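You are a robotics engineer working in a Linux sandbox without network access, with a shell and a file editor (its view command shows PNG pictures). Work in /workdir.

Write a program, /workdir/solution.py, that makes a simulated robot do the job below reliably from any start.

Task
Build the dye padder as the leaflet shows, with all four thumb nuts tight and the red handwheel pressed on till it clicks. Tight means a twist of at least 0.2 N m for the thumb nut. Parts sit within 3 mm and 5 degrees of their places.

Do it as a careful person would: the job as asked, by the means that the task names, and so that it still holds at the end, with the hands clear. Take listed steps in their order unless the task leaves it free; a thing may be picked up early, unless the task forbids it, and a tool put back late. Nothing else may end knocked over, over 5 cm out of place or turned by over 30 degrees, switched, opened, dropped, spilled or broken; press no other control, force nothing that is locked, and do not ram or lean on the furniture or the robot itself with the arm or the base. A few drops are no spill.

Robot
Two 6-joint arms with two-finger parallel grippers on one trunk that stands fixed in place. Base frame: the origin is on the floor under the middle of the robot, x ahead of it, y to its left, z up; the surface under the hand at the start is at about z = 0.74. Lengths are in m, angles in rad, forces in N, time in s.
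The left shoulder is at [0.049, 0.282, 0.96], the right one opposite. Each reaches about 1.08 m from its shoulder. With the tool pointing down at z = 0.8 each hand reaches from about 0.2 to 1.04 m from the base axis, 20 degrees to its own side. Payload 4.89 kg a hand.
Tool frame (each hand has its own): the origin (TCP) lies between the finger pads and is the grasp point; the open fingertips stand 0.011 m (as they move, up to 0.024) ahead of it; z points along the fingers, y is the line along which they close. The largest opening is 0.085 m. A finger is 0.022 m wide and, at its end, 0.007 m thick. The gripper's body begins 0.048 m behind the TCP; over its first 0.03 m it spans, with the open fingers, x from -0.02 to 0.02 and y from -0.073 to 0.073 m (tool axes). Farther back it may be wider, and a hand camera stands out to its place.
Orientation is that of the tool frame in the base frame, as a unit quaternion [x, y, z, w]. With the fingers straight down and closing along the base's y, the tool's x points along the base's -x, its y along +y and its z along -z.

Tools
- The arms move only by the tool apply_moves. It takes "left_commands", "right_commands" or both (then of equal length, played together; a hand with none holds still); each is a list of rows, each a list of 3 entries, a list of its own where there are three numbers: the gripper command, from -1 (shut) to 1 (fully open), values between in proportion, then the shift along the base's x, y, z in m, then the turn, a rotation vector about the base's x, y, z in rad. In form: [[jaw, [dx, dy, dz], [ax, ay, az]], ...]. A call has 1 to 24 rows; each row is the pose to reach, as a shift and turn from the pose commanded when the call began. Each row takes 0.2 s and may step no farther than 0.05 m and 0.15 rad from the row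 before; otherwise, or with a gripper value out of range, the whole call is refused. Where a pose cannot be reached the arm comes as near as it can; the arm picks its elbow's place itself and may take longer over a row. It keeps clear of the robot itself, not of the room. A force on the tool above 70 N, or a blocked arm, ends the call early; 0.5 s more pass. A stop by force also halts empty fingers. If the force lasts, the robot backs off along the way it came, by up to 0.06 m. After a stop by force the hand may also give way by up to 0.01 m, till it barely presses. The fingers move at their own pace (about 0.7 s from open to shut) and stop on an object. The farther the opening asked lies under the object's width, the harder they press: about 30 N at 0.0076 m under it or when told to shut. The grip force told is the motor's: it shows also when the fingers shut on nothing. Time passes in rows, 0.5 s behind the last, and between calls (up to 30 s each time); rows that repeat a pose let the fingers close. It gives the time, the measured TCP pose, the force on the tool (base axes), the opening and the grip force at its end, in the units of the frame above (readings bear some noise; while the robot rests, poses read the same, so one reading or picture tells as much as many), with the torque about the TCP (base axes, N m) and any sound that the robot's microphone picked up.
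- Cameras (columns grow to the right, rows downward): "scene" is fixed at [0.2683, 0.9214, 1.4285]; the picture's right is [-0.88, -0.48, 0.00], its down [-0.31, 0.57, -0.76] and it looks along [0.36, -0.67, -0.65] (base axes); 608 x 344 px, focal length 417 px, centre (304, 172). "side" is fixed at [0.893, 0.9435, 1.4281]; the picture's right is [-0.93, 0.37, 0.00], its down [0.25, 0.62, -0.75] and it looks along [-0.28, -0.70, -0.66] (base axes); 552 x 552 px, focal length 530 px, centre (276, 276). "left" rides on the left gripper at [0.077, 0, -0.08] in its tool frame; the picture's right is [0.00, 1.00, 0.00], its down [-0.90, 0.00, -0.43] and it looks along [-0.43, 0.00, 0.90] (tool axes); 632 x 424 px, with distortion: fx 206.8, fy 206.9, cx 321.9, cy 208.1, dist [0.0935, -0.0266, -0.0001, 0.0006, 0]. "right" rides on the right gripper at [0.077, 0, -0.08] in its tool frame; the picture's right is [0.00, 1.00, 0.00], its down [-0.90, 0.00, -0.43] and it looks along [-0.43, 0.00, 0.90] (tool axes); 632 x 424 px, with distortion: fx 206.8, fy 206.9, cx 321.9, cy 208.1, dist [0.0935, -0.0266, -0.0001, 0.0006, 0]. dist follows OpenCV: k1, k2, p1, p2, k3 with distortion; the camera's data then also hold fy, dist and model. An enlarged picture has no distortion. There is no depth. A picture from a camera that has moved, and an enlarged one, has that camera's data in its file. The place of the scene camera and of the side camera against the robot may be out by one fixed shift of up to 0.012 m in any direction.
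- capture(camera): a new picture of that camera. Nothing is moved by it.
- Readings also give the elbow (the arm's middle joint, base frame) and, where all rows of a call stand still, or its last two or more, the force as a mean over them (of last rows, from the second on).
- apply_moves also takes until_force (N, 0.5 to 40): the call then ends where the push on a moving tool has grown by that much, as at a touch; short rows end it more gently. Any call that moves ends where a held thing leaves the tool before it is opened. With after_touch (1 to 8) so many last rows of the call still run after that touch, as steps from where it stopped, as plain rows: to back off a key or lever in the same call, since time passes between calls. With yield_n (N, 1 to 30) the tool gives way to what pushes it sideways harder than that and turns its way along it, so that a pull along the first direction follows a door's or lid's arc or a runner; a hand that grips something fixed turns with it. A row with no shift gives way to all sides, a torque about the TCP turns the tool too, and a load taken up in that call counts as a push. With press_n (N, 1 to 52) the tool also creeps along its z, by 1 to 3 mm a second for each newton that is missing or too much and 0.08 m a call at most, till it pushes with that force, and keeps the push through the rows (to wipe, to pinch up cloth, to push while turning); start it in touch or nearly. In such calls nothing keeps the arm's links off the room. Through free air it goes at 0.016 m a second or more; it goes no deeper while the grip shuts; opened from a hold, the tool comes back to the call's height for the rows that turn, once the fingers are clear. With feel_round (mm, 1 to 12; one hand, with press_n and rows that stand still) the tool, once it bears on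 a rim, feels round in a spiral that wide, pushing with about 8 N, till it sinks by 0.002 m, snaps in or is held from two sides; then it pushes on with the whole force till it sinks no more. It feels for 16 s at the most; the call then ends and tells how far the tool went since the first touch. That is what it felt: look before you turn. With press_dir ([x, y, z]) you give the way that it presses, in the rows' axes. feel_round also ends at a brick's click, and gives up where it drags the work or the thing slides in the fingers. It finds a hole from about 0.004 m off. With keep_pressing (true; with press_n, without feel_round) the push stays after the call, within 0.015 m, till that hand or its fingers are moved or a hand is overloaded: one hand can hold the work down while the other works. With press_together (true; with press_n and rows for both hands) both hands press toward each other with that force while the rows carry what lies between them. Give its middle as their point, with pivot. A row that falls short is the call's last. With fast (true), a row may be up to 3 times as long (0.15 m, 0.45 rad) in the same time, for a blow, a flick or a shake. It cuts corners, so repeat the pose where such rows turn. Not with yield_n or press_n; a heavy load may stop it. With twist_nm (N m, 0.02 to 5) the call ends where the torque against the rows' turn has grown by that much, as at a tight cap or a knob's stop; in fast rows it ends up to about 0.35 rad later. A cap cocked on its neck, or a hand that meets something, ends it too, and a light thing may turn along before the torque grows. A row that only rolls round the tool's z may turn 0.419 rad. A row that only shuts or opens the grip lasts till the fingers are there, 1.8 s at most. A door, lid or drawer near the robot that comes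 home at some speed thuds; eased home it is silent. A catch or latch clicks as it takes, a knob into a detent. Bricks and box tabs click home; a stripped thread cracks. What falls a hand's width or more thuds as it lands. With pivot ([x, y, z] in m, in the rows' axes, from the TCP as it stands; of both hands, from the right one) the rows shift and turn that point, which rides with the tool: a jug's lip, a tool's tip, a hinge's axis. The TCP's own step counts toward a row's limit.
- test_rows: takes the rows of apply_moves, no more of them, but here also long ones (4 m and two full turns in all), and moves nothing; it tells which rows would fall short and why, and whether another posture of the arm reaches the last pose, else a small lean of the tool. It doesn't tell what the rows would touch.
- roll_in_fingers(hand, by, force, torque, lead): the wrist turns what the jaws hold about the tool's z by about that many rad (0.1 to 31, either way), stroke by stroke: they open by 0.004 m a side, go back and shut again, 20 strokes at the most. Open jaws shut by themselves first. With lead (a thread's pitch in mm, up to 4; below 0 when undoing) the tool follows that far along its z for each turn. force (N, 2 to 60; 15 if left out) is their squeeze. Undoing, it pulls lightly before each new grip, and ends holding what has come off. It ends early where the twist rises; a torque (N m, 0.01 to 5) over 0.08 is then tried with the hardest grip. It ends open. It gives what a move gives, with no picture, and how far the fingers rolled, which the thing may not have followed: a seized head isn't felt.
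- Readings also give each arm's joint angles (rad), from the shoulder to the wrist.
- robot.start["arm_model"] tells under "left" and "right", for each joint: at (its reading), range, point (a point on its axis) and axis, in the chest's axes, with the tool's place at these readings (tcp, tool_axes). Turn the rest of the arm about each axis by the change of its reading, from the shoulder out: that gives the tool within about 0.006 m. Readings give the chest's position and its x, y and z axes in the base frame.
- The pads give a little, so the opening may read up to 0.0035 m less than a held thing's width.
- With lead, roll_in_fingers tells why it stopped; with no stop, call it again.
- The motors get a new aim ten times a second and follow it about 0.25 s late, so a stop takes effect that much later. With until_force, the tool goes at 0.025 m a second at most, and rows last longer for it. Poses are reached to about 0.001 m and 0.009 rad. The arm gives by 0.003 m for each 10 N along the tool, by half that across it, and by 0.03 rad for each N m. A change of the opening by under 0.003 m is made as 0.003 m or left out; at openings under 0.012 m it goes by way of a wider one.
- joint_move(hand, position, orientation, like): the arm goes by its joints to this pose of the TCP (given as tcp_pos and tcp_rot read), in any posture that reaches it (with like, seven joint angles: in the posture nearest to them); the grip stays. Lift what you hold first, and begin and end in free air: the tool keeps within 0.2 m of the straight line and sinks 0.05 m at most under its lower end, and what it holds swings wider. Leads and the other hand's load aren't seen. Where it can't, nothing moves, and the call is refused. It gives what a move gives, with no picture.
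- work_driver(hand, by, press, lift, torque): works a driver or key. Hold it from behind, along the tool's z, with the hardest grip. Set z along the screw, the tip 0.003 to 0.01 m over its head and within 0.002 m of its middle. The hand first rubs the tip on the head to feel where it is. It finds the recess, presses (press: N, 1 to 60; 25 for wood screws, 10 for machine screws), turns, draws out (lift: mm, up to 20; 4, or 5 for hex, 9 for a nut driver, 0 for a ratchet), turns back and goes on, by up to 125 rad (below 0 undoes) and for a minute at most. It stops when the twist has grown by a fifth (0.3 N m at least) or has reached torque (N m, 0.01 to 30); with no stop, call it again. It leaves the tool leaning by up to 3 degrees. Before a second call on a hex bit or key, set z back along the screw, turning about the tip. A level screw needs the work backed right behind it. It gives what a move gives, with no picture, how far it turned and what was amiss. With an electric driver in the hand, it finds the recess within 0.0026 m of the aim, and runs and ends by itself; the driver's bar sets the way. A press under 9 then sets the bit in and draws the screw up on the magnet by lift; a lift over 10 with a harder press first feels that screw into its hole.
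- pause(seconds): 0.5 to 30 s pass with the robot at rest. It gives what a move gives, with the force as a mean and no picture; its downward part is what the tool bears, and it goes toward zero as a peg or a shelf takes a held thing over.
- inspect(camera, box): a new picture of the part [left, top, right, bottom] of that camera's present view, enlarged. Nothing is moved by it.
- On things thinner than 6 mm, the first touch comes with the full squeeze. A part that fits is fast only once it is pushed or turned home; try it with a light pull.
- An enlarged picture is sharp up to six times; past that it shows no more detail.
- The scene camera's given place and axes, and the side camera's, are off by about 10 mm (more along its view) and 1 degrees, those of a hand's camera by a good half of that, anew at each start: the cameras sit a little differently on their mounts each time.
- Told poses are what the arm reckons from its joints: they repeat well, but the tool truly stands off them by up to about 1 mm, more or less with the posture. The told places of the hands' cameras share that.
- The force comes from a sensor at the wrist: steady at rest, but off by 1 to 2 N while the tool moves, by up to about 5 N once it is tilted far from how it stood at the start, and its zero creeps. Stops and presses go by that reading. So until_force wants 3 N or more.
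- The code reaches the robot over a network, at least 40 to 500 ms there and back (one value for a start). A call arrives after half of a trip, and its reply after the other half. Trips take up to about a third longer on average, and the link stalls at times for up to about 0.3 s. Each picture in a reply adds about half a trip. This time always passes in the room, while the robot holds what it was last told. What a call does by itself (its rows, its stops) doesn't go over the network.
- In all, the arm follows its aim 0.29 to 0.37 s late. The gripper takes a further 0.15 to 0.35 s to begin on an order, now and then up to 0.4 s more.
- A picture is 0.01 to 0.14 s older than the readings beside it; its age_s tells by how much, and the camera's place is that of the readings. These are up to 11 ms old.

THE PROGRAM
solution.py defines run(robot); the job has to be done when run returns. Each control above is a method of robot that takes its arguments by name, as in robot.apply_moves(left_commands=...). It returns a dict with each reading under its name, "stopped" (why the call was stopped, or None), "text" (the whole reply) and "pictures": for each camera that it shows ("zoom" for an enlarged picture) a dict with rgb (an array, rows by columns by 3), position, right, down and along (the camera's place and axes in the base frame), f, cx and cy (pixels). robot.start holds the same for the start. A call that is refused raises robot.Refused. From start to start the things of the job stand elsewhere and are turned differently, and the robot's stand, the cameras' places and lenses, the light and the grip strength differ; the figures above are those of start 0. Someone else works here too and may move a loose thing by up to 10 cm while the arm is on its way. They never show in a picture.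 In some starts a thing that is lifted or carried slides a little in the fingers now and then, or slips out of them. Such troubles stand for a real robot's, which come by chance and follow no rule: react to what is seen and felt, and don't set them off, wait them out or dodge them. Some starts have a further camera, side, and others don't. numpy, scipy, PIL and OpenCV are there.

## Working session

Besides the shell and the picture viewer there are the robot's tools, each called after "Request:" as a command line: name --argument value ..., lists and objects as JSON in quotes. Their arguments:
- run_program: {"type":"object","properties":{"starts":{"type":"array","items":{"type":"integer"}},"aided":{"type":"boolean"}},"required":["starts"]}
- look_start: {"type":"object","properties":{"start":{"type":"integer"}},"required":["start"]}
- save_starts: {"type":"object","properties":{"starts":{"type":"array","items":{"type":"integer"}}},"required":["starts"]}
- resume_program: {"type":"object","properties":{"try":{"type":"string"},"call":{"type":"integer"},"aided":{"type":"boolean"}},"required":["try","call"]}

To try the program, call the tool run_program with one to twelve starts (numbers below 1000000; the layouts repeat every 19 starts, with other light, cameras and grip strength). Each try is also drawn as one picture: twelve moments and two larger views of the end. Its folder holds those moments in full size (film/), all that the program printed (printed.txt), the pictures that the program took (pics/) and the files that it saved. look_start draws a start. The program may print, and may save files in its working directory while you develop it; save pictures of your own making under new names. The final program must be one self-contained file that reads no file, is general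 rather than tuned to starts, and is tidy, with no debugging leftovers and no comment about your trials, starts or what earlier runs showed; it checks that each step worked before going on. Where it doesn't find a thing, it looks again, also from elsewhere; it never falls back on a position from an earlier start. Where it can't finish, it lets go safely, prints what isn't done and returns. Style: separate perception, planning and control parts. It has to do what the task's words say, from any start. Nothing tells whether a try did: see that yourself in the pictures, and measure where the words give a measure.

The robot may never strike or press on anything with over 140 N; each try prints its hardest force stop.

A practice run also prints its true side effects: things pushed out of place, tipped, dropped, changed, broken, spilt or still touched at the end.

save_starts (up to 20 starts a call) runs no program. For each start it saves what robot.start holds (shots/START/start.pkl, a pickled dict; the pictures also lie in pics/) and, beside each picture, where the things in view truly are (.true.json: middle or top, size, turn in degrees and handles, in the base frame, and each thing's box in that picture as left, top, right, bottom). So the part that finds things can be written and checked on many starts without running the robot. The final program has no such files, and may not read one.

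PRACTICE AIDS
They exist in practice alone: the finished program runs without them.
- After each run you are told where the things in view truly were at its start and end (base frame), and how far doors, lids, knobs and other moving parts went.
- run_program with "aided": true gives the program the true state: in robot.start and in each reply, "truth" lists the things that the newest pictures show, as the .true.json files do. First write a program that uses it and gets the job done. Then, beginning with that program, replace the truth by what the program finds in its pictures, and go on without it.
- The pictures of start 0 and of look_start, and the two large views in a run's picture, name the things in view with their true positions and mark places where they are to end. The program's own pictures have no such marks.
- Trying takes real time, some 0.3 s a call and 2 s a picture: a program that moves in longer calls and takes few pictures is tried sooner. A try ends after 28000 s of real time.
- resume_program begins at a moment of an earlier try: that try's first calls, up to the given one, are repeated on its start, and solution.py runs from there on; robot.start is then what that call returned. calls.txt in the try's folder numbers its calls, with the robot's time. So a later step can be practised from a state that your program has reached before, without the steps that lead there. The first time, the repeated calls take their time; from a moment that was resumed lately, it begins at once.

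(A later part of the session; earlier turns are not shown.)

```bash
cd /workdir && cat src/60_job.py
```

```text
# ---------------------------------------------------------------------------------------------
# The job
# ---------------------------------------------------------------------------------------------

# Views of the bare table for finding a camera's mount: offset of the spot looked at, yaw, distance, slant.
MOUNT_VIEWS = [((0, 0.06), 0, 0.32, 0.43), ((0, -0.06), 0, 0.32, 0.43), ((0.03, 0), 0, 0.29, 0), ((0, 0.05), 1.2, 0.3, 0),
               ((0, -0.03), 1.5, 0.27, 0.7), ((0, 0), 0, 0.3, 0.85), ((0, 0.04), -1.4, 0.27, 0.5), ((0, -0.05), -1.4, 0.3, 0)]
SURVEY_ROWS = [(0.37, 0.0), (0.56, 0.0), (0.68, 0.3)]
SURVEY_SPANS = {1: np.linspace(0.8, 0.2, 7), -1: np.linspace(-0.4, 0.1, 6)}
TWISTS = (0.022, -0.022, 0)
SHORT_OF_HOME = {NUT: 0.0125, WHEEL: 0.009}
SOFT_GRIP = 1.9 * MM


class Builder:
    """Looks at the table and builds the padder, step by step as the leaflet shows."""

    def __init__(self, robot):
        self.robot, self.scene, self.side = robot, Scene(), 1
        self.hands = {side: Hand(robot, name) for name, side in SIDES.items()}

    # Moving about

    def travel(self, hand, goal):
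        hand.move(*plan_travel(self.scene, hand.side, hand.tool, goal, hand.opening, hand.held))

    def park(self, hand):
        rest = tool_pose((0.32, 0.62 * hand.side, 1.08), 0.5 * hand.side)
        if np.linalg.norm(difference(hand.tool, rest)) > 0.02:
            self.travel(hand, rest)

    def use(self, side):
        """The hand on that side, with the other one out of its way."""
        self.park(self.hands[-side])
        self.side = side
        return self.hands[side]

    # Looking

    def calibrate(self, hand):
        middle, pictures = np.array([0.44, 0.08 + 0.3 * hand.side, TABLE_Z]), []
        for (ahead, aside), yaw, distance, slant in MOUNT_VIEWS:
            tool = tool_pose((0, 0, 0), hand.side * yaw) @ pose(axes=rot(slant * EY))
            camera = tool @ CAMERA_MOUNT
            hand.move(shifted(tool, middle + [ahead, hand.side * aside, 0] - distance * camera[:3, 2] - camera[:3, 3]))
            pictures.append(hand.inspect((166, 50, 476, 258)))
        hand.white = np.median([np.median(picture.rgb, axis=(0, 1)) for picture in pictures], axis=0)
        hand.mount = find_mount(pictures, middle)
        if hand.mount is None:
            raise Trouble(f"the {hand.name} camera's place can't be told from its pictures")

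    def survey(self):
        rows = []
        for side, span in SURVEY_SPANS.items():
            hand = self.use(side)
            hand.release(FULL_OPENING)
            for number, (x, lean) in enumerate(SURVEY_ROWS):
                tool, pictures = tool_pose((0, 0, 0), 0, -lean * EY), []
                for y in span[::-1] if number % 2 else span:
                    self.travel(hand, shifted(tool, [x, y, 1.14] - apply(tool, CAMERA_MOUNT[:3, 3])))
                    pictures.append(hand.inspect((148, 0, 496, 232)))
                rows.append(pictures)
        self.scene.read(rows)

    def look_closely(self, hand, thing):
        if not hand.held:
            hand.release(FULL_OPENING)
        pictures = []
        for tool in plan_views(self.scene, hand.side, thing, hand.held):
            self.travel(hand, tool)
            pictures.append(hand.look(thing.hull(), 0.012))
        return pictures

    def locate(self, hand, part):
        """Brings a loose part's pose up to date."""
        found = refind(part, self.look_closely(hand, part), self.scene.things(part))
        if not found:
            self.scene.loose.remove(part)
            raise Trouble(f"the {part.kind.name} is no longer where it was seen")
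        part.pose, part.score = found.pose, found.score

    def locate_base(self, hand, pictures, reaches=(6, 3, 1.5, 1)):
        """Brings the base's pose up to date. Tells whether the pictures show it well enough for that."""
        found = refit_base(self.scene, pictures, hand.held, reaches)
        if found:
            self.scene.base.pose = found.pose
        return bool(found)

    def seek_base(self, hand):
        if not self.locate_base(hand, self.look_closely(hand, self.scene.base), (16, 10, 6, 3, 1.5, 1)):
            raise Trouble("the base is no longer where it was seen")

    def locate_held(self, hand):
        """Brings the pose of the part in the fingers up to date; it may have slid or turned there."""
        part = hand.carried()
        found = refit_held(part, hand.look(part.hull(), 0.008))
        if found.score < 0.7:
            found = max(found, search_held(part, hand.look(part.hull(), 0.025)), key=lambda thing: thing.score)
        if found.score < GOOD_SCORE:
            raise Trouble(f"the {found.kind.name} does not sit in the fingers as it should")
        hand.held.pose = inverse(hand.tool) @ found.pose

    # Handling

    def draw_base(self):
        """Draws the base by a post to where both hands reach all of it."""
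        for _ in range(5):
            pull = plan_pull(self.scene)
            if not pull:
                return
            hand = self.use(pull[0])
            self.seek_base(hand)
            side, tools = plan_pull(self.scene) or pull
            hand = self.use(side)
            hand.set_jaws(0.024)
            self.travel(hand, drawn_back(tools[0], 0.07))
            if hand.feel(tools[0], 4 * MM):
                hand.move(drawn_back(hand.tool, 0.05))
                raise Trouble("the fingers met something on their way to a post")
            hand.set_jaws(0)
            grip = inverse(self.scene.base.pose) @ tools[0]
            try:
                hand.follow(tools[1:])
            finally:
                self.scene.base.pose = tools[np.argmin([np.linalg.norm(difference(T, hand.tool)) for T in tools])] @ inverse(grip)
                hand.set_jaws(0.024)
                hand.move(drawn_back(hand.tool, 0.07))
            self.seek_base(hand)

    def pick(self, hand, part, transfer):
        grasp = transfer.grasp
        hand.set_jaws(grasp.opening)
        self.travel(hand, drawn_back(transfer.pick, 0.04))
        if hand.feel(transfer.pick, 3 * MM):
            hand.move(drawn_back(transfer.pick, 0.04))
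            raise Trouble(f"the fingers met something on their way to the {part.kind.name}")
        hand.set_jaws(grasp.width - SOFT_GRIP if part.kind is BUFFER else 0)
        if abs(hand.opening - grasp.width + MM) > 3 * MM:
            hand.set_jaws(grasp.opening)
            hand.move(drawn_back(transfer.pick, 0.04))
            raise Trouble(f"the fingers did not close on the {part.kind.name}")
        self.scene.loose.remove(part)
        hand.held = Thing(part.kind, inverse(grasp.tool))
        hand.move(shifted(hand.tool, 0.04 * EZ), step=0.01)

    def let_go(self, hand, way):
        hand.release(max(hand.opening + 2 * SLACK, 0.014))
        hand.move(shifted(hand.tool, way), step=0.02)

    def set_down(self, hand, goal):
        """Lays the part in the hand on the table, and returns it."""
        self.travel(hand, shifted(goal, 0.04 * EZ) @ inverse(hand.held.pose))
        with contextlib.suppress(Trouble):
            self.locate_held(hand)
        tool = goal @ inverse(hand.held.pose)
        hand.move(shifted(tool, 0.04 * EZ))
        hand.feel(shifted(tool, 6 * MM * EZ), 4 * MM) or hand.feel(shifted(tool, -2 * MM * EZ), 1.5 * MM, 4)
        part = Thing(hand.held.kind, goal)
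        self.let_go(hand, 0.04 * EZ)
        self.scene.loose.append(part)
        return part

    def align(self, hand, seat, goal):
        """Holds the part at the start of its way in; goal is in the base's frame."""
        def start(farther):
            way = entry(self.scene, seat)
            return shifted(self.scene.base.pose @ goal, way + farther * unit(way)) @ inverse(hand.held.pose)

        self.travel(hand, start(0.01))
        self.locate_held(hand)
        if not self.locate_base(hand, [hand.look(self.scene.base.hull(), 0.012)]):
            self.seek_base(hand)
            self.travel(hand, start(0.01))
            self.locate_held(hand)
        for _ in range(3):
            if not can_insert(self.scene, hand.side, hand.held, hand.opening, seat, self.scene.base.pose @ goal):
                raise Trouble(f"the {hand.held.kind.name} has slid too far in the fingers")
            step = difference(hand.tool, start(0.01))
            if np.linalg.norm(step[:3]) < 4 * MM and np.linalg.norm(step[3:]) < 0.06:
                break
            hand.move(start(0.01))
            self.locate_held(hand)
        hand.move(start(4 * MM))
        hand.tool = hand.reading
        hand.move(start(0))

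    def slide(self, hand, goal, way, home):
        """Slides the part in along way, feeling round where it catches. Tells whether it came within home of goal."""
        out, twists, start = unit(way), list(TWISTS), hand.carried().pose

        def left():
            return (hand.carried().position - goal[:3, 3]) @ out

        for _ in range(10):
            for end, step in ((np.linalg.norm(way) - 0.011, 1.5), (home + 5 * MM, 4.5), (home - 6 * MM, 1.5)):
                if end < left() and hand.feel(shifted(hand.tool, (end - left()) * out), step * MM, 6):
                    break
            if left() < home + 0.012:
                self.locate_held(hand)
            print(f"{hand.held.kind.name}: left {left() / MM:.1f} force {hand.force}")
            if left() < home:
                return True
            before, caught = left(), hand.tool
            hand.feel_round(-out, 2.5 * MM)
            if left() > before - 2 * MM:
                if not twists:
                    break
                turned = nudged(start, np.r_[0, 0, 0, twists.pop(0) * out])
                hand.move(shifted(caught, 2 * MM * out))
                hand.move(shifted(turned, (left() - np.linalg.norm(way)) * out) @ inverse(hand.held.pose))
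        return False

    def insert(self, hand, seat, goal):
        goal = inverse(self.scene.base.pose) @ goal
        for _ in range(2):
            self.align(hand, seat, goal)
            start = hand.tool
            if self.slide(hand, self.scene.base.pose @ goal, entry(self.scene, seat), SHORT_OF_HOME.get(seat.kind, 2 * MM)):
                return
            hand.feel(shifted(hand.tool, (start - hand.tool)[:3, 3] + 0.01 * unit(entry(self.scene, seat))), 4 * MM, 25)
        raise Trouble(f"the {seat.kind.name} does not go home")

    def fetch(self, seat):
        """Picks up a part for the seat in a grasp that suits it, after laying it otherwise if need be."""
        parts = [part for part in self.scene.loose if part.kind is seat.kind]
        if not parts:
            raise Trouble(f"no {seat.kind.name} is to be seen")
        part = max(parts, key=lambda part: part.score)
        for _ in range(4):
            side = min(SIDES.values(), key=lambda side: Arm(side, tool_pose(part.position)).span - 0.15 * (side == self.side))
            hand = self.use(side)
            self.locate(hand, part)
            transfer = plan_mounting(self.scene, side, part, seat)
            if transfer:
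                self.pick(hand, part, transfer)
                return hand, transfer.goal
            transfer = plan_turning(self.scene, side, part, seat)
            if not transfer:
                break
            self.pick(hand, part, transfer)
            part = self.set_down(hand, transfer.goal)
        raise Trouble(f"the {seat.kind.name} can't be gripped")

    def tighten(self, hand, tool):
        for _ in range(5):
            text = hand.screw(31, 0.3)
            print("roll: left %.1f" % ((hand.tool - tool)[2, 3] / MM), [line for line in text.split("\n") if not line.startswith(("left_", "right_", "chest"))])
            if hand.tool[2, 3] - tool[2, 3] < 1.5 * MM:
                return

    def press(self, hand, tool):
        for force in (12, 20, 30):
            hand.heard = ""
            hand.feel(shifted(tool, -0.012 * self.scene.base.pose[:3, 0]), 0.7 * MM, force)
            print("press", force, (hand.tool - tool)[:3, 3] / MM, hand.force, [line for line in hand.heard.split("\n") if "click" in line or "sound" in line])
            if "click" in hand.heard:
                return

    def mount(self, seat):
        hand, goal = self.fetch(seat)
        tool = self.insert(hand, seat, goal)
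        if seat.kind is NUT:
            self.tighten(hand, tool)
        if seat.kind is WHEEL:
            self.press(hand, tool)
        self.let_go(hand, entry(self.scene, seat))
        self.scene.filled.append(seat)
        self.look_closely(hand, self.scene.seated(seat))

    def empty_hands(self):
        for hand in self.hands.values():
            if hand.held:
                goal = plan_laying_down(self.scene, hand.side, hand.held, hand.opening, LEAFLET[len(self.scene.filled)])
                if goal is None:
                    raise Trouble(f"there is no place to lay the {hand.held.kind.name} down")
                self.set_down(hand, goal)

    def prepare(self):
        for side in SIDES.values():
            self.calibrate(self.use(side))
```

```bash
cd /workdir && cat src/00_head.py src/10_geometry.py src/15_shapes.py src/18_things.py src/20_robot.py src/25_parts.py
```

```text
"""Builds the dye padder of the leaflet with a two-armed robot.

Parts of this file: geometry, models of the things, perception, planning, control, the job.
Lengths are in m, angles in rad, forces in N. A pose is a 4 x 4 matrix in the robot's base frame.
"""
import contextlib
import functools
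import itertools
from typing import NamedTuple

import cv2
import numpy as np
from scipy import fft, ndimage
from scipy.optimize import least_squares
from scipy.spatial.transform import Rotation

MM = 0.001
TABLE_Z = 0.74
EX, EY, EZ = np.eye(3)


class Trouble(Exception):
    """A step did not work out."""


# ---------------------------------------------------------------------------------------------
# Geometry
# ---------------------------------------------------------------------------------------------

DOWN = np.diag([-1.0, 1.0, -1.0])


def unit(v):
    v = np.asarray(v, float)
    return v / np.maximum(np.linalg.norm(v, axis=-1, keepdims=True), 1e-12)


def dot(a, b):
    return np.sum(a * b, axis=-1)


def wrap(angle):
    return (angle + np.pi) % (2 * np.pi) - np.pi


def rot(vector):
    return cv2.Rodrigues(np.asarray(vector, float))[0]


def rotvec(matrix):
    return Rotation.from_matrix(matrix[:3, :3]).as_rotvec()


def pose(position=(0, 0, 0), axes=None):
    T = np.eye(4)
    T[:3, 3] = position
    if axes is not None:
        T[:3, :3] = axes
    return T


def inverse(T):
    return pose(-T[:3, :3].T @ T[:3, 3], T[:3, :3].T)


def apply(T, points):
    return np.asarray(points, float) @ T[:3, :3].T + T[:3, 3]


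def shifted(T, shift):
    return pose(T[:3, 3] + shift, T[:3, :3])


def nudged(T, step):
    """T shifted by step[:3] and turned about its own origin by step[3:], both in the base's axes."""
    return pose(T[:3, 3] + step[:3], rot(step[3:]) @ T[:3, :3])


def difference(A, B):
    """The step that nudges A to B."""
    return np.r_[B[:3, 3] - A[:3, 3], rotvec(B[:3, :3] @ A[:3, :3].T)]


def angle_between(a, b):
    return np.arctan2(np.linalg.norm(np.cross(a, b)), np.dot(a, b))


def turn_onto(a, b):
    """The rotation vector of the shortest turn from direction a to direction b."""
    axis = np.cross(a, b)
    if np.linalg.norm(axis) < 1e-9 and np.dot(a, b) < 0:
        axis = np.cross(a, EX if abs(a[0]) < 0.9 else EY)
    return unit(axis) * angle_between(a, b)


def heading(v):
    return np.arctan2(v[1], v[0])


def level(angle):
    return np.array([np.cos(angle), np.sin(angle), 0.0])


def tool_pose(position, yaw=0.0, lean=(0, 0, 0)):
    """The tool pointing down, turned by yaw and then leant by a rotation vector."""
    return pose(position, rot(lean) @ rot(yaw * EZ) @ DOWN)


def lean_and_yaw(T):
    lean = turn_onto(-EZ, T[:3, 2])
    return lean, heading(rot(-lean) @ -T[:3, 0])




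def box(x, y, z):
    """A box between the given bounds, in mm."""
    bounds = np.sort([x, y, z], axis=1) * MM
    return np.r_[bounds.mean(1), np.ptp(bounds, axis=1) / 2, 0]


def rod(radius, z, x=0, y=0):
    """A cylinder along z between the given heights, in mm."""
    return np.r_[np.array([x, y, np.mean(z), radius, radius, np.ptp(z) / 2]) * MM, 1]


class Solids:
    """A union of boxes and cylinders that lie along the axes of one frame."""

    def __init__(self, solids):
        solids = np.reshape(solids, (-1, 7))
        self.centres, self.halves, self.round = solids[:, :3], solids[:, 3:6], solids[:, 6] > 0

    def distance(self, points):
        nearest = np.full(points.shape[:-1], np.inf)
        for centre, half, is_round in zip(self.centres, self.halves, self.round):
            x, y, z = (np.abs(points[..., k] - centre[k]) for k in range(3))
            out = [np.hypot(x, y) - half[0], z - half[2]] if is_round else [x - half[0], y - half[1], z - half[2]]
            inside = np.minimum(np.max(out, axis=0), 0)
            nearest = np.minimum(nearest, np.sqrt(sum(np.maximum(d, 0) ** 2 for d in out)) + inside)
        return nearest

    def hides(self, points, eye, grow):
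        """Which points cannot be seen from eye when all solids are grown by that much."""
        start, way, half = points[:, None] - self.centres, (eye - points)[:, None] + 1e-9, self.halves + grow
        first, second = (-half - start) / way, (half - start) / way
        enter, leave = np.minimum(first, second).max(-1), np.maximum(first, second).min(-1)
        a, b = (way[..., :2] ** 2).sum(-1), (start * way)[..., :2].sum(-1)
        root = np.sqrt(np.maximum(b * b - a * ((start[..., :2] ** 2).sum(-1) - half[:, 0] ** 2), 0))
        enter = np.where(self.round, np.maximum(enter, (-b - root) / a), enter)
        leave = np.where(self.round, np.minimum(leave, (-b + root) / a), leave)
        return np.any((leave > enter) & (leave > 0) & (enter < 1), axis=1)

    def edges(self, spacing):
        """Points on all edges, each with the normals of the two faces that meet there."""
        rows = []
        for centre, half, is_round in zip(self.centres, self.halves, self.round):
            if is_round:
                for angle in np.linspace(0, 2 * np.pi, max(12, int(2 * np.pi * half[0] / spacing)), endpoint=False):
                    rows += [(centre + half * (level(angle) + end), level(angle), end) for end in (EZ, -EZ)]
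                continue
            for (along, a, b), i, j in itertools.product(((EX, EY, EZ), (EY, EZ, EX), (EZ, EX, EY)), (-1, 1), (-1, 1)):
                rows += [(centre + half * (t * along + i * a + j * b), i * a, j * b)
                         for t in spread(2 * half @ along, spacing)]
        return np.reshape(rows, (-1, 3, 3))


def spread(length, spacing):
    """Evenly spread places between -1 and 1, about spacing apart on that length."""
    count = max(1, round(length / spacing))
    return (2 * np.arange(count) + 1) / count - 1


class Shape(Solids):
    """Solids with holes, and the lines by which they show in a picture. Bare solids lack the thing's colour."""

    def __init__(self, solids, holes=(), spacing=3, chamfer=0.0, bare=()):
        super().__init__([*solids, *bare])
        self.holes, self.bare, self.chamfer = Solids(holes), Solids(bare), chamfer * MM
        low, high = (self.centres - self.halves).min(0), (self.centres + self.halves).max(0)
        self.middle, self.half = (low + high) / 2, (high - low) / 2
        self.corners = np.array(list(itertools.product(*zip(low, high))))
        self.radius = np.linalg.norm(self.corners, axis=1).max()
        edges = np.concatenate([self.edges(spacing * MM), self.holes.edges(spacing * MM) * [[1], [-1], [1]]])
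        filled = sum(self.contains(edges[:, 0] + 0.2 * MM * (i * edges[:, 1] + j * edges[:, 2])).astype(int)
                     for i in (-1, 1) for j in (-1, 1))
        self.hull = edges[filled == 1, 0]
        self.lines, self.convex = edges[filled % 2 == 1], filled[filled % 2 == 1] == 1
        self.cores = np.reshape([(*(centre + t * half[2] * EZ), half[0])
                                 for centre, half in zip(self.centres[self.round], self.halves[self.round])
                                 for t in spread(2 * half[2], spacing * MM)], (-1, 4))

    def contains(self, points):
        return (self.distance(points) < 0) & (self.holes.distance(points) > 0)

    def is_coloured(self, points):
        return self.bare.distance(points) > MM

    def outline(self, eye):
        """The edge points seen from eye, the ways across the edges, and which of them part the thing from behind."""
        points, first, second = self.lines.transpose(1, 0, 2)
        sight = unit(eye - points)
        along = np.cross(first, second)
        across = unit(np.cross(along, sight))
        across *= np.where(dot(across, first + second) < 0, -1, 1)[:, None]
        facing = np.stack([dot(first, sight), dot(second, sight)])
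        border = self.convex & (facing.min(0) < 0)
        bulge = border * np.abs(dot(across, first - second))
        points = points + (self.convex * self.chamfer / 2)[:, None] * (bulge[:, None] * across - first - second)
        usable = (facing.max(0) > 0.1) & (np.abs(dot(along, sight)) < 0.95)
        rows = [(points[usable], across[usable], border[usable])]

        towards = (eye - self.cores[:, :3]) * [1, 1, 0]
        share = np.minimum(self.cores[:, 3] / (np.linalg.norm(towards, axis=1) + 1e-9), 1)[:, None]
        usable = np.abs(unit(eye - self.cores[:, :3])[:, 2]) < 0.97
        for side in (-1, 1):
            across = share * unit(towards) + side * np.sqrt(1 - share ** 2) * np.cross(EZ, unit(towards))
            rows.append(((self.cores[:, :3] + self.cores[:, 3:] * across)[usable], across[usable], usable[usable]))
        points, across, border = (np.concatenate(column) for column in zip(*rows))
        seen = ~self.hides(points, eye, -0.2 * MM - self.chamfer)
        return points[seen], across[seen], border[seen]


FREE = np.array([0.05, 0.05, 0.05, 1, 1, 1])
FLAT = np.array([0.05, 0.05, 0.0003, 0.001, 0.001, 1])
IN_HAND = np.array([0.01, 0.001, 0.01, 0.03, 0.5, 0.03])
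HELD_FAST = np.array([0.0002, 0.0005, 0.0002, 0.01, 0.01, 0.01])
PINNED = np.array([0.05, 0.05, 1e-5, 1e-4, 1e-4, 1])


class Kind:
    """One sort of thing.

    rests are the ways it can lie, alike the axes of half turns that leave it the same, and pinches its pairs of
    faces for the fingers, each as a box between them and the axis across it. A round thing's axis is its z.
    """

    def __init__(self, name, shape, rests=(), colour=None, alike=(), is_round=False, pinches=(), leeway=FREE):
        self.name, self.shape, self.rests, self.colour, self.is_round = name, shape, rests, colour, is_round
        self.pinches, self.leeway = pinches, leeway
        self.alike = [np.eye(4)] + [pose(axes=rot(np.pi * axis)) for axis in alike]


class Thing:
    """A thing at a pose. A fit adds how well it matched the pictures and which part of its outline was seen."""

    def __init__(self, kind, place):
        self.kind, self.pose, self.score, self.seen = kind, place, 0.0, 0.0

    @property
    def position(self):
        return self.pose[:3, 3]

    def hull(self):
        return apply(self.pose, self.kind.shape.hull)

    def is_near(self, point, distance):
        return np.linalg.norm(point - self.position) < distance + self.kind.shape.radius

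    def distance(self, points):
        return self.kind.shape.distance(apply(inverse(self.pose), points))

    def gap(self, other, enough):
        """The distance between two things, up to enough; below zero where they overlap."""
        if other.is_near(self.position, self.kind.shape.radius + enough):
            for a, b in ((self, other), (other, self)):
                points = apply(inverse(a.pose) @ b.pose, b.kind.shape.hull)
                near = points[np.all(np.abs(points - a.kind.shape.middle) < a.kind.shape.half + enough, axis=1)]
                if len(near):
                    enough = min(enough, a.kind.shape.distance(near).min())
        return enough

    def misfit(self, place):
        """How far and by what angle the thing is off a pose, counting poses that look the same as one."""
        angles = [angle_between(T[:3, 2], place[:3, 2]) if self.kind.is_round
                  else np.linalg.norm(difference(T, place)[3:]) for T in self.pose @ self.kind.alike]
        return np.linalg.norm(self.position - place[:3, 3]), min(angles)


# ---------------------------------------------------------------------------------------------
# Models: the robot
# ---------------------------------------------------------------------------------------------

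SIDES = {"left": 1, "right": -1}
FULL_OPENING = 0.0853
CAMERA_MOUNT = pose([0.077, 0, -0.08], np.array([[0, 1, 0], [-0.9026, 0, -0.4305], [-0.4305, 0, 0.9026]]).T)


def tip_ahead(opening):
    """How far the fingertips stand ahead of the TCP."""
    return np.sqrt(0.0575 ** 2 - (0.037 - (FULL_OPENING - opening) / 2) ** 2) - 0.033


def finger_solids(opening):
    """The boxes that make up both fingers and their links, in the tool's frame."""
    half, tip = opening / 2 / MM, tip_ahead(opening) / MM
    solids = [((-11, 11), (half, half + 7), (tip - 38, tip)), ((-11, 11), (half + 6, half + 13), (tip - 42, tip - 7)),
              ((-15, 15), (half + 1, half + 14), (tip - 52, tip - 38))]
    for width, start, end in ((19.5, (half + 7.5, tip - 45), (13, -77)), (13, (half + 12, tip - 47), (half + 25, tip - 51)),
                              (13, (half + 25, tip - 51), (55 + half / 5, -64 - half / 2))):
        solids += [((-width, width), (y - 6, y + 6), (z - 6, z + 6)) for y, z in np.linspace(start, end, 4)]
    return [box(x, np.multiply(side, y), z) for x, y, z in solids for side in (-1, 1)]


@functools.cache
def gripper_kind(millimetres, whole):
    body = [box((-20, 20), (-24, 24), (-84, -48)), box((-20, 20), (-50, 50), (-102, -70)), rod(40, (-200, -100)),
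            box((-55, 0), (-18, 18), (-121, -84)), box((20, 70), (-14, 14), (-126, -98)),
            box((62, 101), (-14, 14), (-117, -83))]
    return Kind("gripper", Shape(finger_solids(millimetres * MM) + (body if whole else []), spacing=6))


def gripper(tool, opening, whole=True):
    """The gripper with its camera, or its fingers alone, as a thing."""
    return Thing(gripper_kind(round(opening / MM), whole), tool)


def arm_root(side):
    return np.array([0.06, 0.42 * side, 0.96])


class Arm:
    """How an arm stands, elbow up, with its tool at a pose."""

    def __init__(self, side, tool):
        root, wrist = arm_root(side), tool[:3, 3] - 0.242 * tool[:3, 2]
        radius = np.linalg.norm((wrist - root)[:2])
        self.heading = heading(wrist - root) + side * np.arcsin(min(1.0, 0.134 / radius))
        left = level(self.heading + np.pi / 2)
        outward = np.cross(tool[:3, 2], left)
        knuckle = wrist - 0.1 * unit(outward)
        self.span = np.hypot((knuckle - root) @ level(self.heading), knuckle[2] - root[2])
        self.roll = np.arctan2(np.cross(outward, tool[:3, 0]) @ tool[:3, 2], -outward @ tool[:3, 0])
        self.joints = np.array([wrist, knuckle, knuckle + 0.13 * side * left])
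        ahead = min(wrist[0] - 0.06 * (side * wrist[1] < 0), tool[0, 3])
        self.reaches = (0.22 < self.span < 0.81 and abs(self.roll) < 2.9 and np.linalg.norm(outward) > 0.4
                        and radius > 0.22 and ahead > 0.2)


# ---------------------------------------------------------------------------------------------
# Models: the padder's parts
# ---------------------------------------------------------------------------------------------

UPRIGHT, ON_SIDE, ON_END, UPSIDE_DOWN = np.eye(3), rot(np.pi / 2 * EY), rot(np.pi / 2 * EX), rot(np.pi * EY)
POST_X, POST_GAP, ROLLER_Y, POST_TOP, PLATE = 85, 28, 17.5, 140, 12
POSTS = [(x, ROLLER_Y + y) for x in (-POST_X, POST_X) for y in (-POST_GAP, POST_GAP)]
TROUGH_Y, SEAT_Y = -6.5, -29.7


def block_kind(name, colour, height, notch_below, notch_above):
    top, side = height / 2, (-9.9, 9.9)
    shape = Shape([box(side, (-39.85, -5.5), (-top, top)), box(side, (5.5, 39.85), (-top, top)),
                   box(side, (-6, 6), (5.1 * notch_below - top, top - 5.1 * notch_above))],
                  [rod(4.6, (-top, top), y=y) for y in (-POST_GAP, POST_GAP)], chamfer=0.5)
    even = notch_below == notch_above
    return Kind(name, shape, [UPRIGHT, ON_SIDE, ON_END] + [UPSIDE_DOWN] * (not even), colour, [EZ] + [EX, EY] * even,
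                pinches=[(box((-10, 10), (-40, 40), (-top, top)), axis) for axis in range(3)])


def round_kind(name, colour, shape, rests, even, radius, length, leeway=FREE):
    """A round thing that is gripped across a part of that radius and length."""
    pinch = box((-radius / 3, radius / 3), (-radius, radius), (-length / 2, length / 2))
    return Kind(name, shape, rests, colour, [EX] * even, True, [(pinch, 1)], leeway)


def roller_kind(colour, long_end):
    shape = Shape([rod(20, (-64, 64))], spacing=4, chamfer=0.3, bare=[rod(8, (-74, 74)), rod(5, (-97, long_end))])
    return round_kind(f"{colour} roller", colour, shape, [ON_SIDE], long_end == 97, 20, 128)


BASE = Kind("base", Shape(
    [box((-103, 103), (-77.5, 77.5), (0, PLATE))]
    + [box((-50, 50), y, (PLATE, PLATE + 3)) for y in ((53, 58), (-71, -66))]
    + [box((side * 75, side * 80), (-58, -35), (PLATE, PLATE + 3)) for side in (-1, 1)]
    + [rod(4, (PLATE, POST_TOP), x, y) for x, y in POSTS], spacing=6), [UPRIGHT], leeway=FLAT)
TRAY_PLATE = box((-135, 135), (-140, 140), (0, 8))
TRAY = Kind("tray", Shape([TRAY_PLATE], spacing=12), [UPRIGHT], alike=[EZ], leeway=FLAT)
PEG_TRAY = Kind("peg tray", Shape(
    [TRAY_PLATE, rod(4, (8, 18), -90, -100)] + [rod(3, (8, 18), -90, y) for y in (-30, 20, 70, 120)]
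    + [rod(3, (8, 16), -15, y) for y in (-105, -35, 35, 105)], spacing=12), leeway=FLAT)
SADDLE_TRAY = Kind("saddle tray", Shape(
    [TRAY_PLATE] + [box((x - 13, x + 13), (y - 4, y + 4), (8, 25)) for x in (-110, -42) for y in (-85, 85)]
    + [box((x - 4, x + 4), (y - 2.5, y + 2.5), (8, 15)) for x in (20, 110) for y in (-99, -81)], spacing=6), leeway=FLAT)
TROUGH = Kind("trough", Shape(
    [box((-66, 66), (-51, 51), (-12, -10)), box((-73, 73), (-58, 58), (-10.2, -7))]
    + [solid for side in (-1, 1) for solid in (
        box((-73, 73), (side * 55.2, side * 58), (-7, 12)), box((side * 70.2, side * 73), (-58, 58), (-7, 12)),
        box((side * 58, side * 70.2), (SEAT_Y - 10.5, SEAT_Y - 6.6), (-7, 9)),
        box((side * 58, side * 70.2), (SEAT_Y + 6.6, SEAT_Y + 10.5), (-7, 9)),
        box((side * 58, side * 70.2), (SEAT_Y - 6.6, SEAT_Y + 6.6), (-7, -2)))], spacing=6), [UPRIGHT], "yellow",
    pinches=[(box((-40, 40), (side * 55, side * 58), (-7, 12)), 1) for side in (-1, 1)])
BAR = round_kind("dip bar", None, Shape([rod(6, (-67.7, 67.7))], spacing=4), [ON_SIDE], True, 6, 100, PINNED)
BOTTOM_BLOCK = block_kind("bottom block", "black", 36, False, True)
DOUBLE_BLOCK = block_kind("double block", "blue", 40, True, True)
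CAP_BLOCK = block_kind("cap block", "green", 18, True, False)
BLACK_ROLLER = roller_kind("black", 118)
ORANGE_ROLLER = roller_kind("orange", 97)
BUFFER = round_kind("spring buffer", "yellow", Shape([rod(9, (-10, 10))], [rod(5.3, (-10, 10))], 2, 0.5),
                    [UPRIGHT, ON_SIDE], True, 9, 20)
NUT = round_kind("thumb nut", "yellow", Shape([rod(12.7, (-4.7, 5)), rod(8.3, (-9, -4.7))], [rod(5, (-9, 5))], 2, 0.5),
                 [UPRIGHT, ON_SIDE, UPSIDE_DOWN, rot(0.8 * EY)], False, 12.8, 10)
WHEEL = round_kind("handwheel", "red", Shape([rod(27.5, (-5.3, 6)), rod(11.5, (-20, -5.3))], [rod(5.2, (-20, -6))], 3, 1.0),
                   [UPRIGHT, ON_SIDE, UPSIDE_DOWN, rot(0.68 * EY)], False, 27.5, 12)


class Seat(NamedTuple):
    """A part's place in the finished padder, in the frame of its base."""
    kind: Kind
    pose: np.ndarray


def seats(kind, spots, height, axes=UPRIGHT):
    return [Seat(kind, pose(np.array([x, y, height]) * MM, axes)) for x, y in spots]


BEARINGS = [(-POST_X, ROLLER_Y), (POST_X, ROLLER_Y)]
LEAFLET = (seats(TROUGH, [(0, TROUGH_Y)], 24) + seats(BAR, [(0, TROUGH_Y + SEAT_Y)], 28, ON_SIDE)
           + seats(BOTTOM_BLOCK, BEARINGS, 30) + seats(BLACK_ROLLER, [(0, ROLLER_Y)], 48, ON_SIDE)
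           + seats(DOUBLE_BLOCK, BEARINGS, 68) + seats(ORANGE_ROLLER, [(0, ROLLER_Y)], 88, ON_SIDE)
           + seats(CAP_BLOCK, BEARINGS, 97) + seats(BUFFER, POSTS, 116) + seats(NUT, POSTS, 135)
           + seats(WHEEL, [(124, ROLLER_Y)], 48, ON_SIDE))
PARTS = list(dict.fromkeys(seat.kind for seat in LEAFLET))
```

```bash
cd /workdir && cat src/30_pictures.py src/35_fit.py src/39_scene.py
```

```text
# ---------------------------------------------------------------------------------------------
# Perception: pictures and the hand cameras' true mounts
# ---------------------------------------------------------------------------------------------

class Picture:
    """An enlarged, undistorted picture of a hand camera."""

    def __init__(self, data, mount, white, opening):
        self.rgb, self.white = data["rgb"], white
        self.f = data["f"]
        self.lens = np.array([[self.f, 0, data["cx"] - 0.5], [0, self.f, data["cy"] - 0.5], [0, 0, 1]])
        axes = Rotation.from_matrix(np.c_[data["right"], data["down"], data["along"]]).as_matrix()
        self.tool = pose(data["position"], axes) @ inverse(CAMERA_MOUNT)
        self.opening = opening
        self.camera = self.tool @ mount
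        self.eye = self.camera[:3, 3]
        self.matrix = self.lens @ inverse(self.camera)[:3]
        self.size = self.rgb.shape[1::-1]

    def project(self, points):
        q = points @ self.matrix[:, :3].T + self.matrix[:, 3]
        return q[..., :2] / np.maximum(q[..., 2:], 1e-3)

    def covers(self, pixels, margin=0):
        return np.all((pixels >= margin) & (pixels <= np.subtract(self.size, 1 + margin)), axis=-1)

    def rays(self, pixels):
        return unit(np.c_[pixels, np.ones(len(pixels))] @ np.linalg.inv(self.matrix[:, :3]).T)

    def colour_share(self, colour):
        tones = cv2.resize(self.rgb, None, fx=0.5, fy=0.5, interpolation=cv2.INTER_AREA) / self.white.astype(np.float32)
        return cv2.resize(colour_share(tones, colour).astype(np.float32), self.size)

    def plan_view(self, image, corner, cell, shape):
        """An image of this picture, laid on the level plane through corner: rows go along x, columns along y."""
        to_pixels = self.matrix @ np.array([[0, cell, corner[0]], [cell, 0, corner[1]], [0, 0, corner[2]], [0, 0, 1]])
        return cv2.warpPerspective(image, to_pixels, shape[::-1], flags=cv2.INTER_LINEAR | cv2.WARP_INVERSE_MAP,
                                   borderMode=cv2.BORDER_REPLICATE), \
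            cv2.warpPerspective(np.ones(image.shape[:2], np.uint8), to_pixels, shape[::-1],
                                flags=cv2.INTER_NEAREST | cv2.WARP_INVERSE_MAP) > 0


def grain(image, fine, coarse):
    """The fine pattern of an image, without its shading."""
    grey = np.log(cv2.cvtColor(image, cv2.COLOR_RGB2GRAY).astype(np.float32) + 20)
    return cv2.GaussianBlur(grey, (0, 0), fine) - cv2.GaussianBlur(grey, (0, 0), coarse)


def match_patches(first, second, half=20, reach=26):
    """Places in one plan view and the places where they are found again in another."""
    (a, a_seen), (b, b_seen) = first, second
    a_seen = ndimage.minimum_filter(a_seen, 2 * half + 9, mode="constant")
    b_seen = ndimage.minimum_filter(b_seen, 2 * half + 29, mode="constant")
    wide, pairs = half + reach, []
    for i, j in itertools.product(range(wide, len(a) - wide, 24), repeat=2):
        if not (a_seen[i, j] and b_seen[i, j]):
            continue
        likeness = cv2.matchTemplate(b[i - wide:i + wide + 1, j - wide:j + wide + 1],
                                     a[i - half:i + half + 1, j - half:j + half + 1], cv2.TM_CCOEFF_NORMED)
        _, best, _, (col, row) = cv2.minMaxLoc(likeness)
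        if best < 0.45 or min(row, col) < 3 or max(row, col) > 2 * reach - 3:
            continue
        q = likeness[row - 1:row + 2, col - 1:col + 2]
        mixed = (q[2, 2] + q[0, 0] - q[0, 2] - q[2, 0]) / 4
        bend = -np.array([[q[2, 1] + q[0, 1] - 2 * best, mixed], [mixed, q[1, 2] + q[1, 0] - 2 * best]])
        weak, strong = np.linalg.eigvalsh(bend)
        if weak > 0.25 * strong:
            rest = np.linalg.solve(bend, [(q[2, 1] - q[0, 1]) / 2, (q[1, 2] - q[1, 0]) / 2])
            pairs.append([[i, j], [i + row - reach + rest[0], j + col - reach + rest[1]]])
    return np.array(pairs, float).reshape(-1, 2, 2)


def find_mount(pictures, middle):
    """The camera's place on the tool at which the table's grain falls alike in all pictures, or None."""
    cell, count = 0.7 * MM, 760
    corner = np.r_[middle[:2] - cell * count / 2, TABLE_Z]
    views = [p.plan_view(p.rgb, corner, cell, (count, count)) for p in pictures]
    views = [(grain(image, 1, 8), seen) for image, seen in views]
    owners, rays = [], []
    for pair in itertools.combinations(range(len(pictures)), 2):
        spots = corner + np.insert(match_patches(views[pair[0]], views[pair[1]]) * cell, 2, 0, axis=2)
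        rays.append(np.stack([(spots[:, k] - pictures[n].eye) @ pictures[n].camera[:3, :3]
                              for k, n in enumerate(pair)], axis=1))
        owners += [pair] * len(spots)
    if len(owners) < 300:
        return None
    rays, owners = np.concatenate(rays), np.array(owners)
    told = np.array([p.camera for p in pictures])

    def gaps(x):
        cameras = (told @ pose(x[:3], rot(x[3:6])))[owners]
        ways, eyes = np.einsum("nkij,nkj->nki", cameras[..., :3, :3], rays), cameras[..., :3, 3]
        spots = eyes + ways * (TABLE_Z + x[6] - eyes[..., 2:]) / ways[..., 2:]
        return (spots[:, 0] - spots[:, 1])[:, :2]

    x, leeway = np.zeros(7), np.r_[[0.01] * 3, [0.02] * 3, 0.001]
    for scale in np.array([8, 4, 2, 1, 0.6, 0.4, 0.4]) * MM:
        weight = 1 / (1 + (gaps(x) ** 2).sum(1, keepdims=True) / scale ** 2) / (0.004)
        x = least_squares(lambda x: np.r_[(gaps(x) * weight).ravel(), x / leeway], x, x_scale=MM, max_nfev=4).x
    if np.sum(np.linalg.norm(gaps(x), axis=1) < 0.6 * MM) < 250:
        return None
    return inverse(pictures[0].tool) @ told[0] @ pose(x[:3], rot(x[3:6]))


# ---------------------------------------------------------------------------------------------
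# Perception: fitting a shape to the edges in pictures
# ---------------------------------------------------------------------------------------------

HUES = {"yellow": (-105, -63), "orange": (-63, -25), "red": (-25, 25), "blue": (100, 160), "green": (-178, -125)}


def ramp(value, zero, one):
    return np.clip((value - zero) / (one - zero), 0, 1)


def colour_share(tones, colour):
    """How surely each tone (the table's being white) is of that colour, from 0 to 1."""
    red, green, blue = np.moveaxis(np.log(tones + 0.02), -1, 0)
    a, b = red - green, blue - green
    if colour == "black":
        return ramp(np.maximum(green, red), np.log(0.66), np.log(0.52)) * ramp(np.hypot(a, b), 0.3, 0.2)
    hue, (low, high) = np.degrees(np.arctan2(b, a)), HUES[colour]
    return ramp(np.hypot(a, b), 0.2, 0.35) * ramp(np.minimum(hue - low, high - hue), -3, 3)


def visible_outline(picture, thing, screens):
    """The thing's outline in the base frame, without what the fingers and the screening things hide."""
    points, across, border = thing.kind.shape.outline(apply(inverse(thing.pose), picture.eye))
    points, across = apply(thing.pose, points), across @ thing.pose[:3, :3].T
    seen = np.flatnonzero(picture.covers(picture.project(points), 4))
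    in_picture, starts = len(seen), points + 3 * MM * unit(picture.eye - points)
    sight = thing.position - picture.eye
    hiders = [gripper(picture.tool, picture.opening, whole=False)]
    for other in screens:
        offset = other.position - picture.eye
        if other is not thing and np.linalg.norm(offset - np.clip(offset @ sight / (sight @ sight), 0, 1) * sight) \
                < other.kind.shape.radius + thing.kind.shape.radius:
            hiders.append(other)
    for other in hiders:
        back = inverse(other.pose)
        seen = seen[~other.kind.shape.hides(apply(back, starts[seen]), apply(back, picture.eye), 0.8 * MM)]
    return points[seen], across[seen], border[seen], in_picture


def trace_edges(picture, thing, reach, screens):
    """For each outline point: the picture's edges on a short line across it, by offset and strength."""
    points, across, border, in_picture = visible_outline(picture, thing, screens)
    if len(points) < 3:
        return None
    pixel = np.linalg.norm(points - picture.eye, axis=1).mean() / picture.f
    step = max(0.8 * pixel, reach / 7)
    along = np.cross(across, unit(points - picture.eye))
    spots = (points[:, None, None] + np.arange(-9, 10)[:, None, None] * step * across[:, None, None]
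             + np.array([-1.5, 0, 1.5])[:, None] * step * along[:, None, None])
    pixels = picture.project(spots).astype(np.float32).reshape(len(points), -1, 2)
    tones = cv2.remap(picture.rgb, pixels, None, cv2.INTER_LINEAR, borderMode=cv2.BORDER_REPLICATE)
    tones = tones.reshape(len(points), -1, 3, 3).mean(2) / picture.white
    slope = np.linalg.norm(tones[:, 2:] - tones[:, :-2], axis=2) / (tones.mean((1, 2))[:, None] + 0.25)
    before, peak, after = slope[:, :-2], slope[:, 1:-1], slope[:, 2:]
    offsets = step * (np.arange(-7, 8) + np.clip((after - before) / (4 * peak - 2 * (before + after) + 1e-9), -1, 1))
    strength = (peak >= before) * (peak > after) * np.maximum(peak - 0.02, 0) / (peak + 0.08)
    if thing.kind.colour:
        share = colour_share(tones, thing.kind.colour)
        inner, outer = share[:, :-4], share[:, 4:]
        agrees = np.where(border[:, None], inner * (1 - 0.4 * outer), 0.6 * np.maximum(inner, outer))
        coloured = thing.kind.shape.is_coloured(apply(inverse(thing.pose), points))
        strength *= 0.25 + 0.75 * np.where(coloured[:, None], agrees, 0.6)
    return points, across, offsets, strength, np.full(len(points), np.hypot(0.5 * pixel, 0.25 * MM)), [in_picture]


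def fit(thing, pictures, screens=(), reaches=(6, 3, 1.5), leeway=FREE, axes=np.eye(3)):
    """The thing moved to where its outline lies on the pictures' edges, with a score from 0 to 1 for the match.

    leeway tells how far it may shift along and turn about the given axes; reaches are in mm.
    """
    found = Thing(thing.kind, thing.pose)
    prior = np.kron(np.eye(2), axes.T) / leeway[:, None]
    for reach in np.multiply(reaches, MM):
        traces = [t for t in (trace_edges(p, found, reach, screens) for p in pictures) if t]
        if not traces:
            return Thing(thing.kind, thing.pose)
        points, across, offsets, strength, blur, in_picture = (np.concatenate(column) for column in zip(*traces))
        levers = np.c_[across, np.cross(points - found.position, across)]
        drift, step, rows = difference(thing.pose, found.pose), np.zeros(6), np.arange(len(points))
        for window in np.array([0.7, 0.5, 0.35, 0.25, 0.2]) * reach:
            width = np.maximum(window, 1.2 * blur)
            match = strength * np.exp(-0.5 * ((offsets - (levers @ step)[:, None]) / width[:, None]) ** 2)
            best = match.argmax(1)
            weight = match[rows, best] / (4 * np.hypot(blur, window / 2) ** 2)
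            step = np.linalg.solve(levers.T @ (levers * weight[:, None]) + prior.T @ prior,
                                   levers.T @ (weight * offsets[rows, best]) - prior.T @ prior @ drift)
        found.pose = nudged(found.pose, step)
    miss = (offsets - (levers @ step)[:, None]) / (1.5 * blur[:, None])
    found.score = np.sum((ramp(strength, 0, 0.45) * np.exp(-0.5 * miss ** 2)).max(1)) / (len(points) + 5)
    found.seen = len(points) / in_picture.sum()
    return found


def refind(thing, pictures, screens):
    """A part near where it was last seen, also if it lies in another way there; None if it is gone."""
    kind, best = thing.kind, fit(thing, pictures, screens, leeway=thing.kind.leeway)
    if best.score < 0.72 and kind.shape.radius < 0.06:
        floor = thing.hull()[:, 2].min()
        for rest, yaw in itertools.product(kind.rests, np.arange(8) * np.pi / 4):
            place = np.r_[thing.position[:2], floor - (kind.shape.hull @ rest[2]).min()]
            other = fit(Thing(kind, pose(place, rot(yaw * EZ) @ rest)), pictures, screens)
            best = max(best, other, key=lambda found: found.score * is_possible(found, []))
    best = fit(best, pictures, screens, (2, 1), kind.leeway)
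    return best if best.score > GOOD_SCORE and is_possible(best, []) else None


def refit_base(scene, pictures, held, reaches):
    """The base near where it was last seen, or None if the pictures do not show it there."""
    carried = [Thing(held.kind, picture.tool @ held.pose) for picture in pictures if held]
    found = fit(scene.base, pictures, scene.things(scene.base) + carried, reaches, FLAT)
    return found if found.score > 0.62 and found.seen > 0.15 else None


def refit_held(part, picture):
    """A part in the fingers; it is taken to have stayed as it was unless the picture speaks against that."""
    stayed, slid = (fit(part, [picture], (), (4, 2, 1), leeway, picture.tool[:3, :3]) for leeway in (HELD_FAST, IN_HAND))
    return stayed if stayed.score > slid.score - 0.05 else slid


def search_held(part, picture):
    """A part that has slid or turned far in the fingers."""
    tool = picture.tool
    moves = itertools.product((-0.008, 0, 0.008), (-0.008, 0, 0.008, 0.016), (-0.3, 0, 0.3))
    guesses = [Thing(part.kind, tool @ pose((x, 0, z), rot(turn * EY)) @ inverse(tool) @ part.pose) for x, z, turn in moves]
    return max((fit(guess, [picture], (), (6, 3, 1.5, 1), IN_HAND, tool[:3, :3]) for guess in guesses),
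               key=lambda thing: thing.score)


def tray_on(plate, pictures):
    """The tray whose pegs or saddles show on that plate."""
    return max((fit(way, best_views(pictures, plate.position, 8), (), (1.5,), FLAT / 30)
                for kind in (PEG_TRAY, SADDLE_TRAY) for way in both_ways(Thing(kind, plate.pose))),
               key=lambda tray: tray.score)


def highest_around(heights, radius):
    size = 2 * round(radius / MAP_CELL) + 1
    return cv2.dilate(heights, cv2.getStructuringElement(cv2.MORPH_ELLIPSE, (size, size)))


class Scene:
    """What is known of the table and the things on it. ground holds the heights of all that has no model."""

    def __init__(self):
        self.table = np.ones(MAP_SHAPE, bool)
        self.ground = self.high_ground = np.full(MAP_SHAPE, TABLE_Z)
        self.base, self.trays, self.loose, self.filled = None, [], [], []

    def seated(self, seat):
        return Thing(seat.kind, self.base.pose @ seat.pose)

    def padder(self):
        return [self.base] + [self.seated(seat) for seat in self.filled] if self.base else []

    def things(self, without=None):
        return [thing for thing in self.padder() + self.trays + self.loose if thing is not without]

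    def read(self, rows):
        """Finds everything anew in rows of pictures that were taken side by side."""
        pictures = [picture for row in rows for picture in row]
        heights = height_map([pair for row in rows for pair in zip(row, row[1:])])
        leaflet = find_leaflet(heights)
        self.table = table_top(heights)
        region = self.table & (leaflet == 0)
        bases = find_by_edges(BASE, PLATE * MM, pictures, region, [], 4)
        if not bases:
            raise Trouble("the base is not to be seen")
        self.base = bases[0]
        plates = find_by_edges(TRAY, 8 * MM, pictures, region, self.padder(), 5)[:2]
        self.trays = [tray_on(plate, pictures) for plate in plates]
        wanted = {seat.kind for seat in LEAFLET[len(self.filled):]}
        self.loose = find_parts(wanted, pictures, region, self.padder() + plates)
        rest = np.where(footprint(self.things(), 12 * MM), 0, heights).astype(np.float32)
        rest = ndimage.grey_opening(np.where(rest > TABLE_Z + 7 * MM, rest, TABLE_Z), 3)
        self.ground = np.maximum(highest_around(rest, 3 * MM), highest_around(leaflet, 10 * MM))
        self.high_ground = highest_around(self.ground, 0.05)

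    def gaps(self, body, enough, without=None):
        """The distances, up to enough, from a moving body to the ground and to each thing."""
        points = body.hull()
        yield (points[:, 2] - self.ground[map_cells(points)]).min()
        for thing in self.things(without):
            yield body.gap(thing, enough)

    def suits(self, arm):
        """Whether an arm reaches its pose with its wrist clear of everything."""
        low = arm.joints[arm.joints[:, 2] < TABLE_Z + (POST_TOP + 70) * MM]
        return (arm.reaches and np.all(arm.joints[:, 2] > self.high_ground[map_cells(arm.joints)] + 0.07)
                and (not len(low) or all(thing.distance(low).min() > 0.07 for thing in self.things())))

    def room(self, things):
        """For each map cell: how far it is from those things, from what has no model and from the table's edge."""
        free = self.table & (self.ground < TABLE_Z + 4 * MM) & ~footprint(things)
        return cv2.distanceTransform(free.astype(np.uint8), cv2.DIST_L2, 5) * MAP_CELL
```

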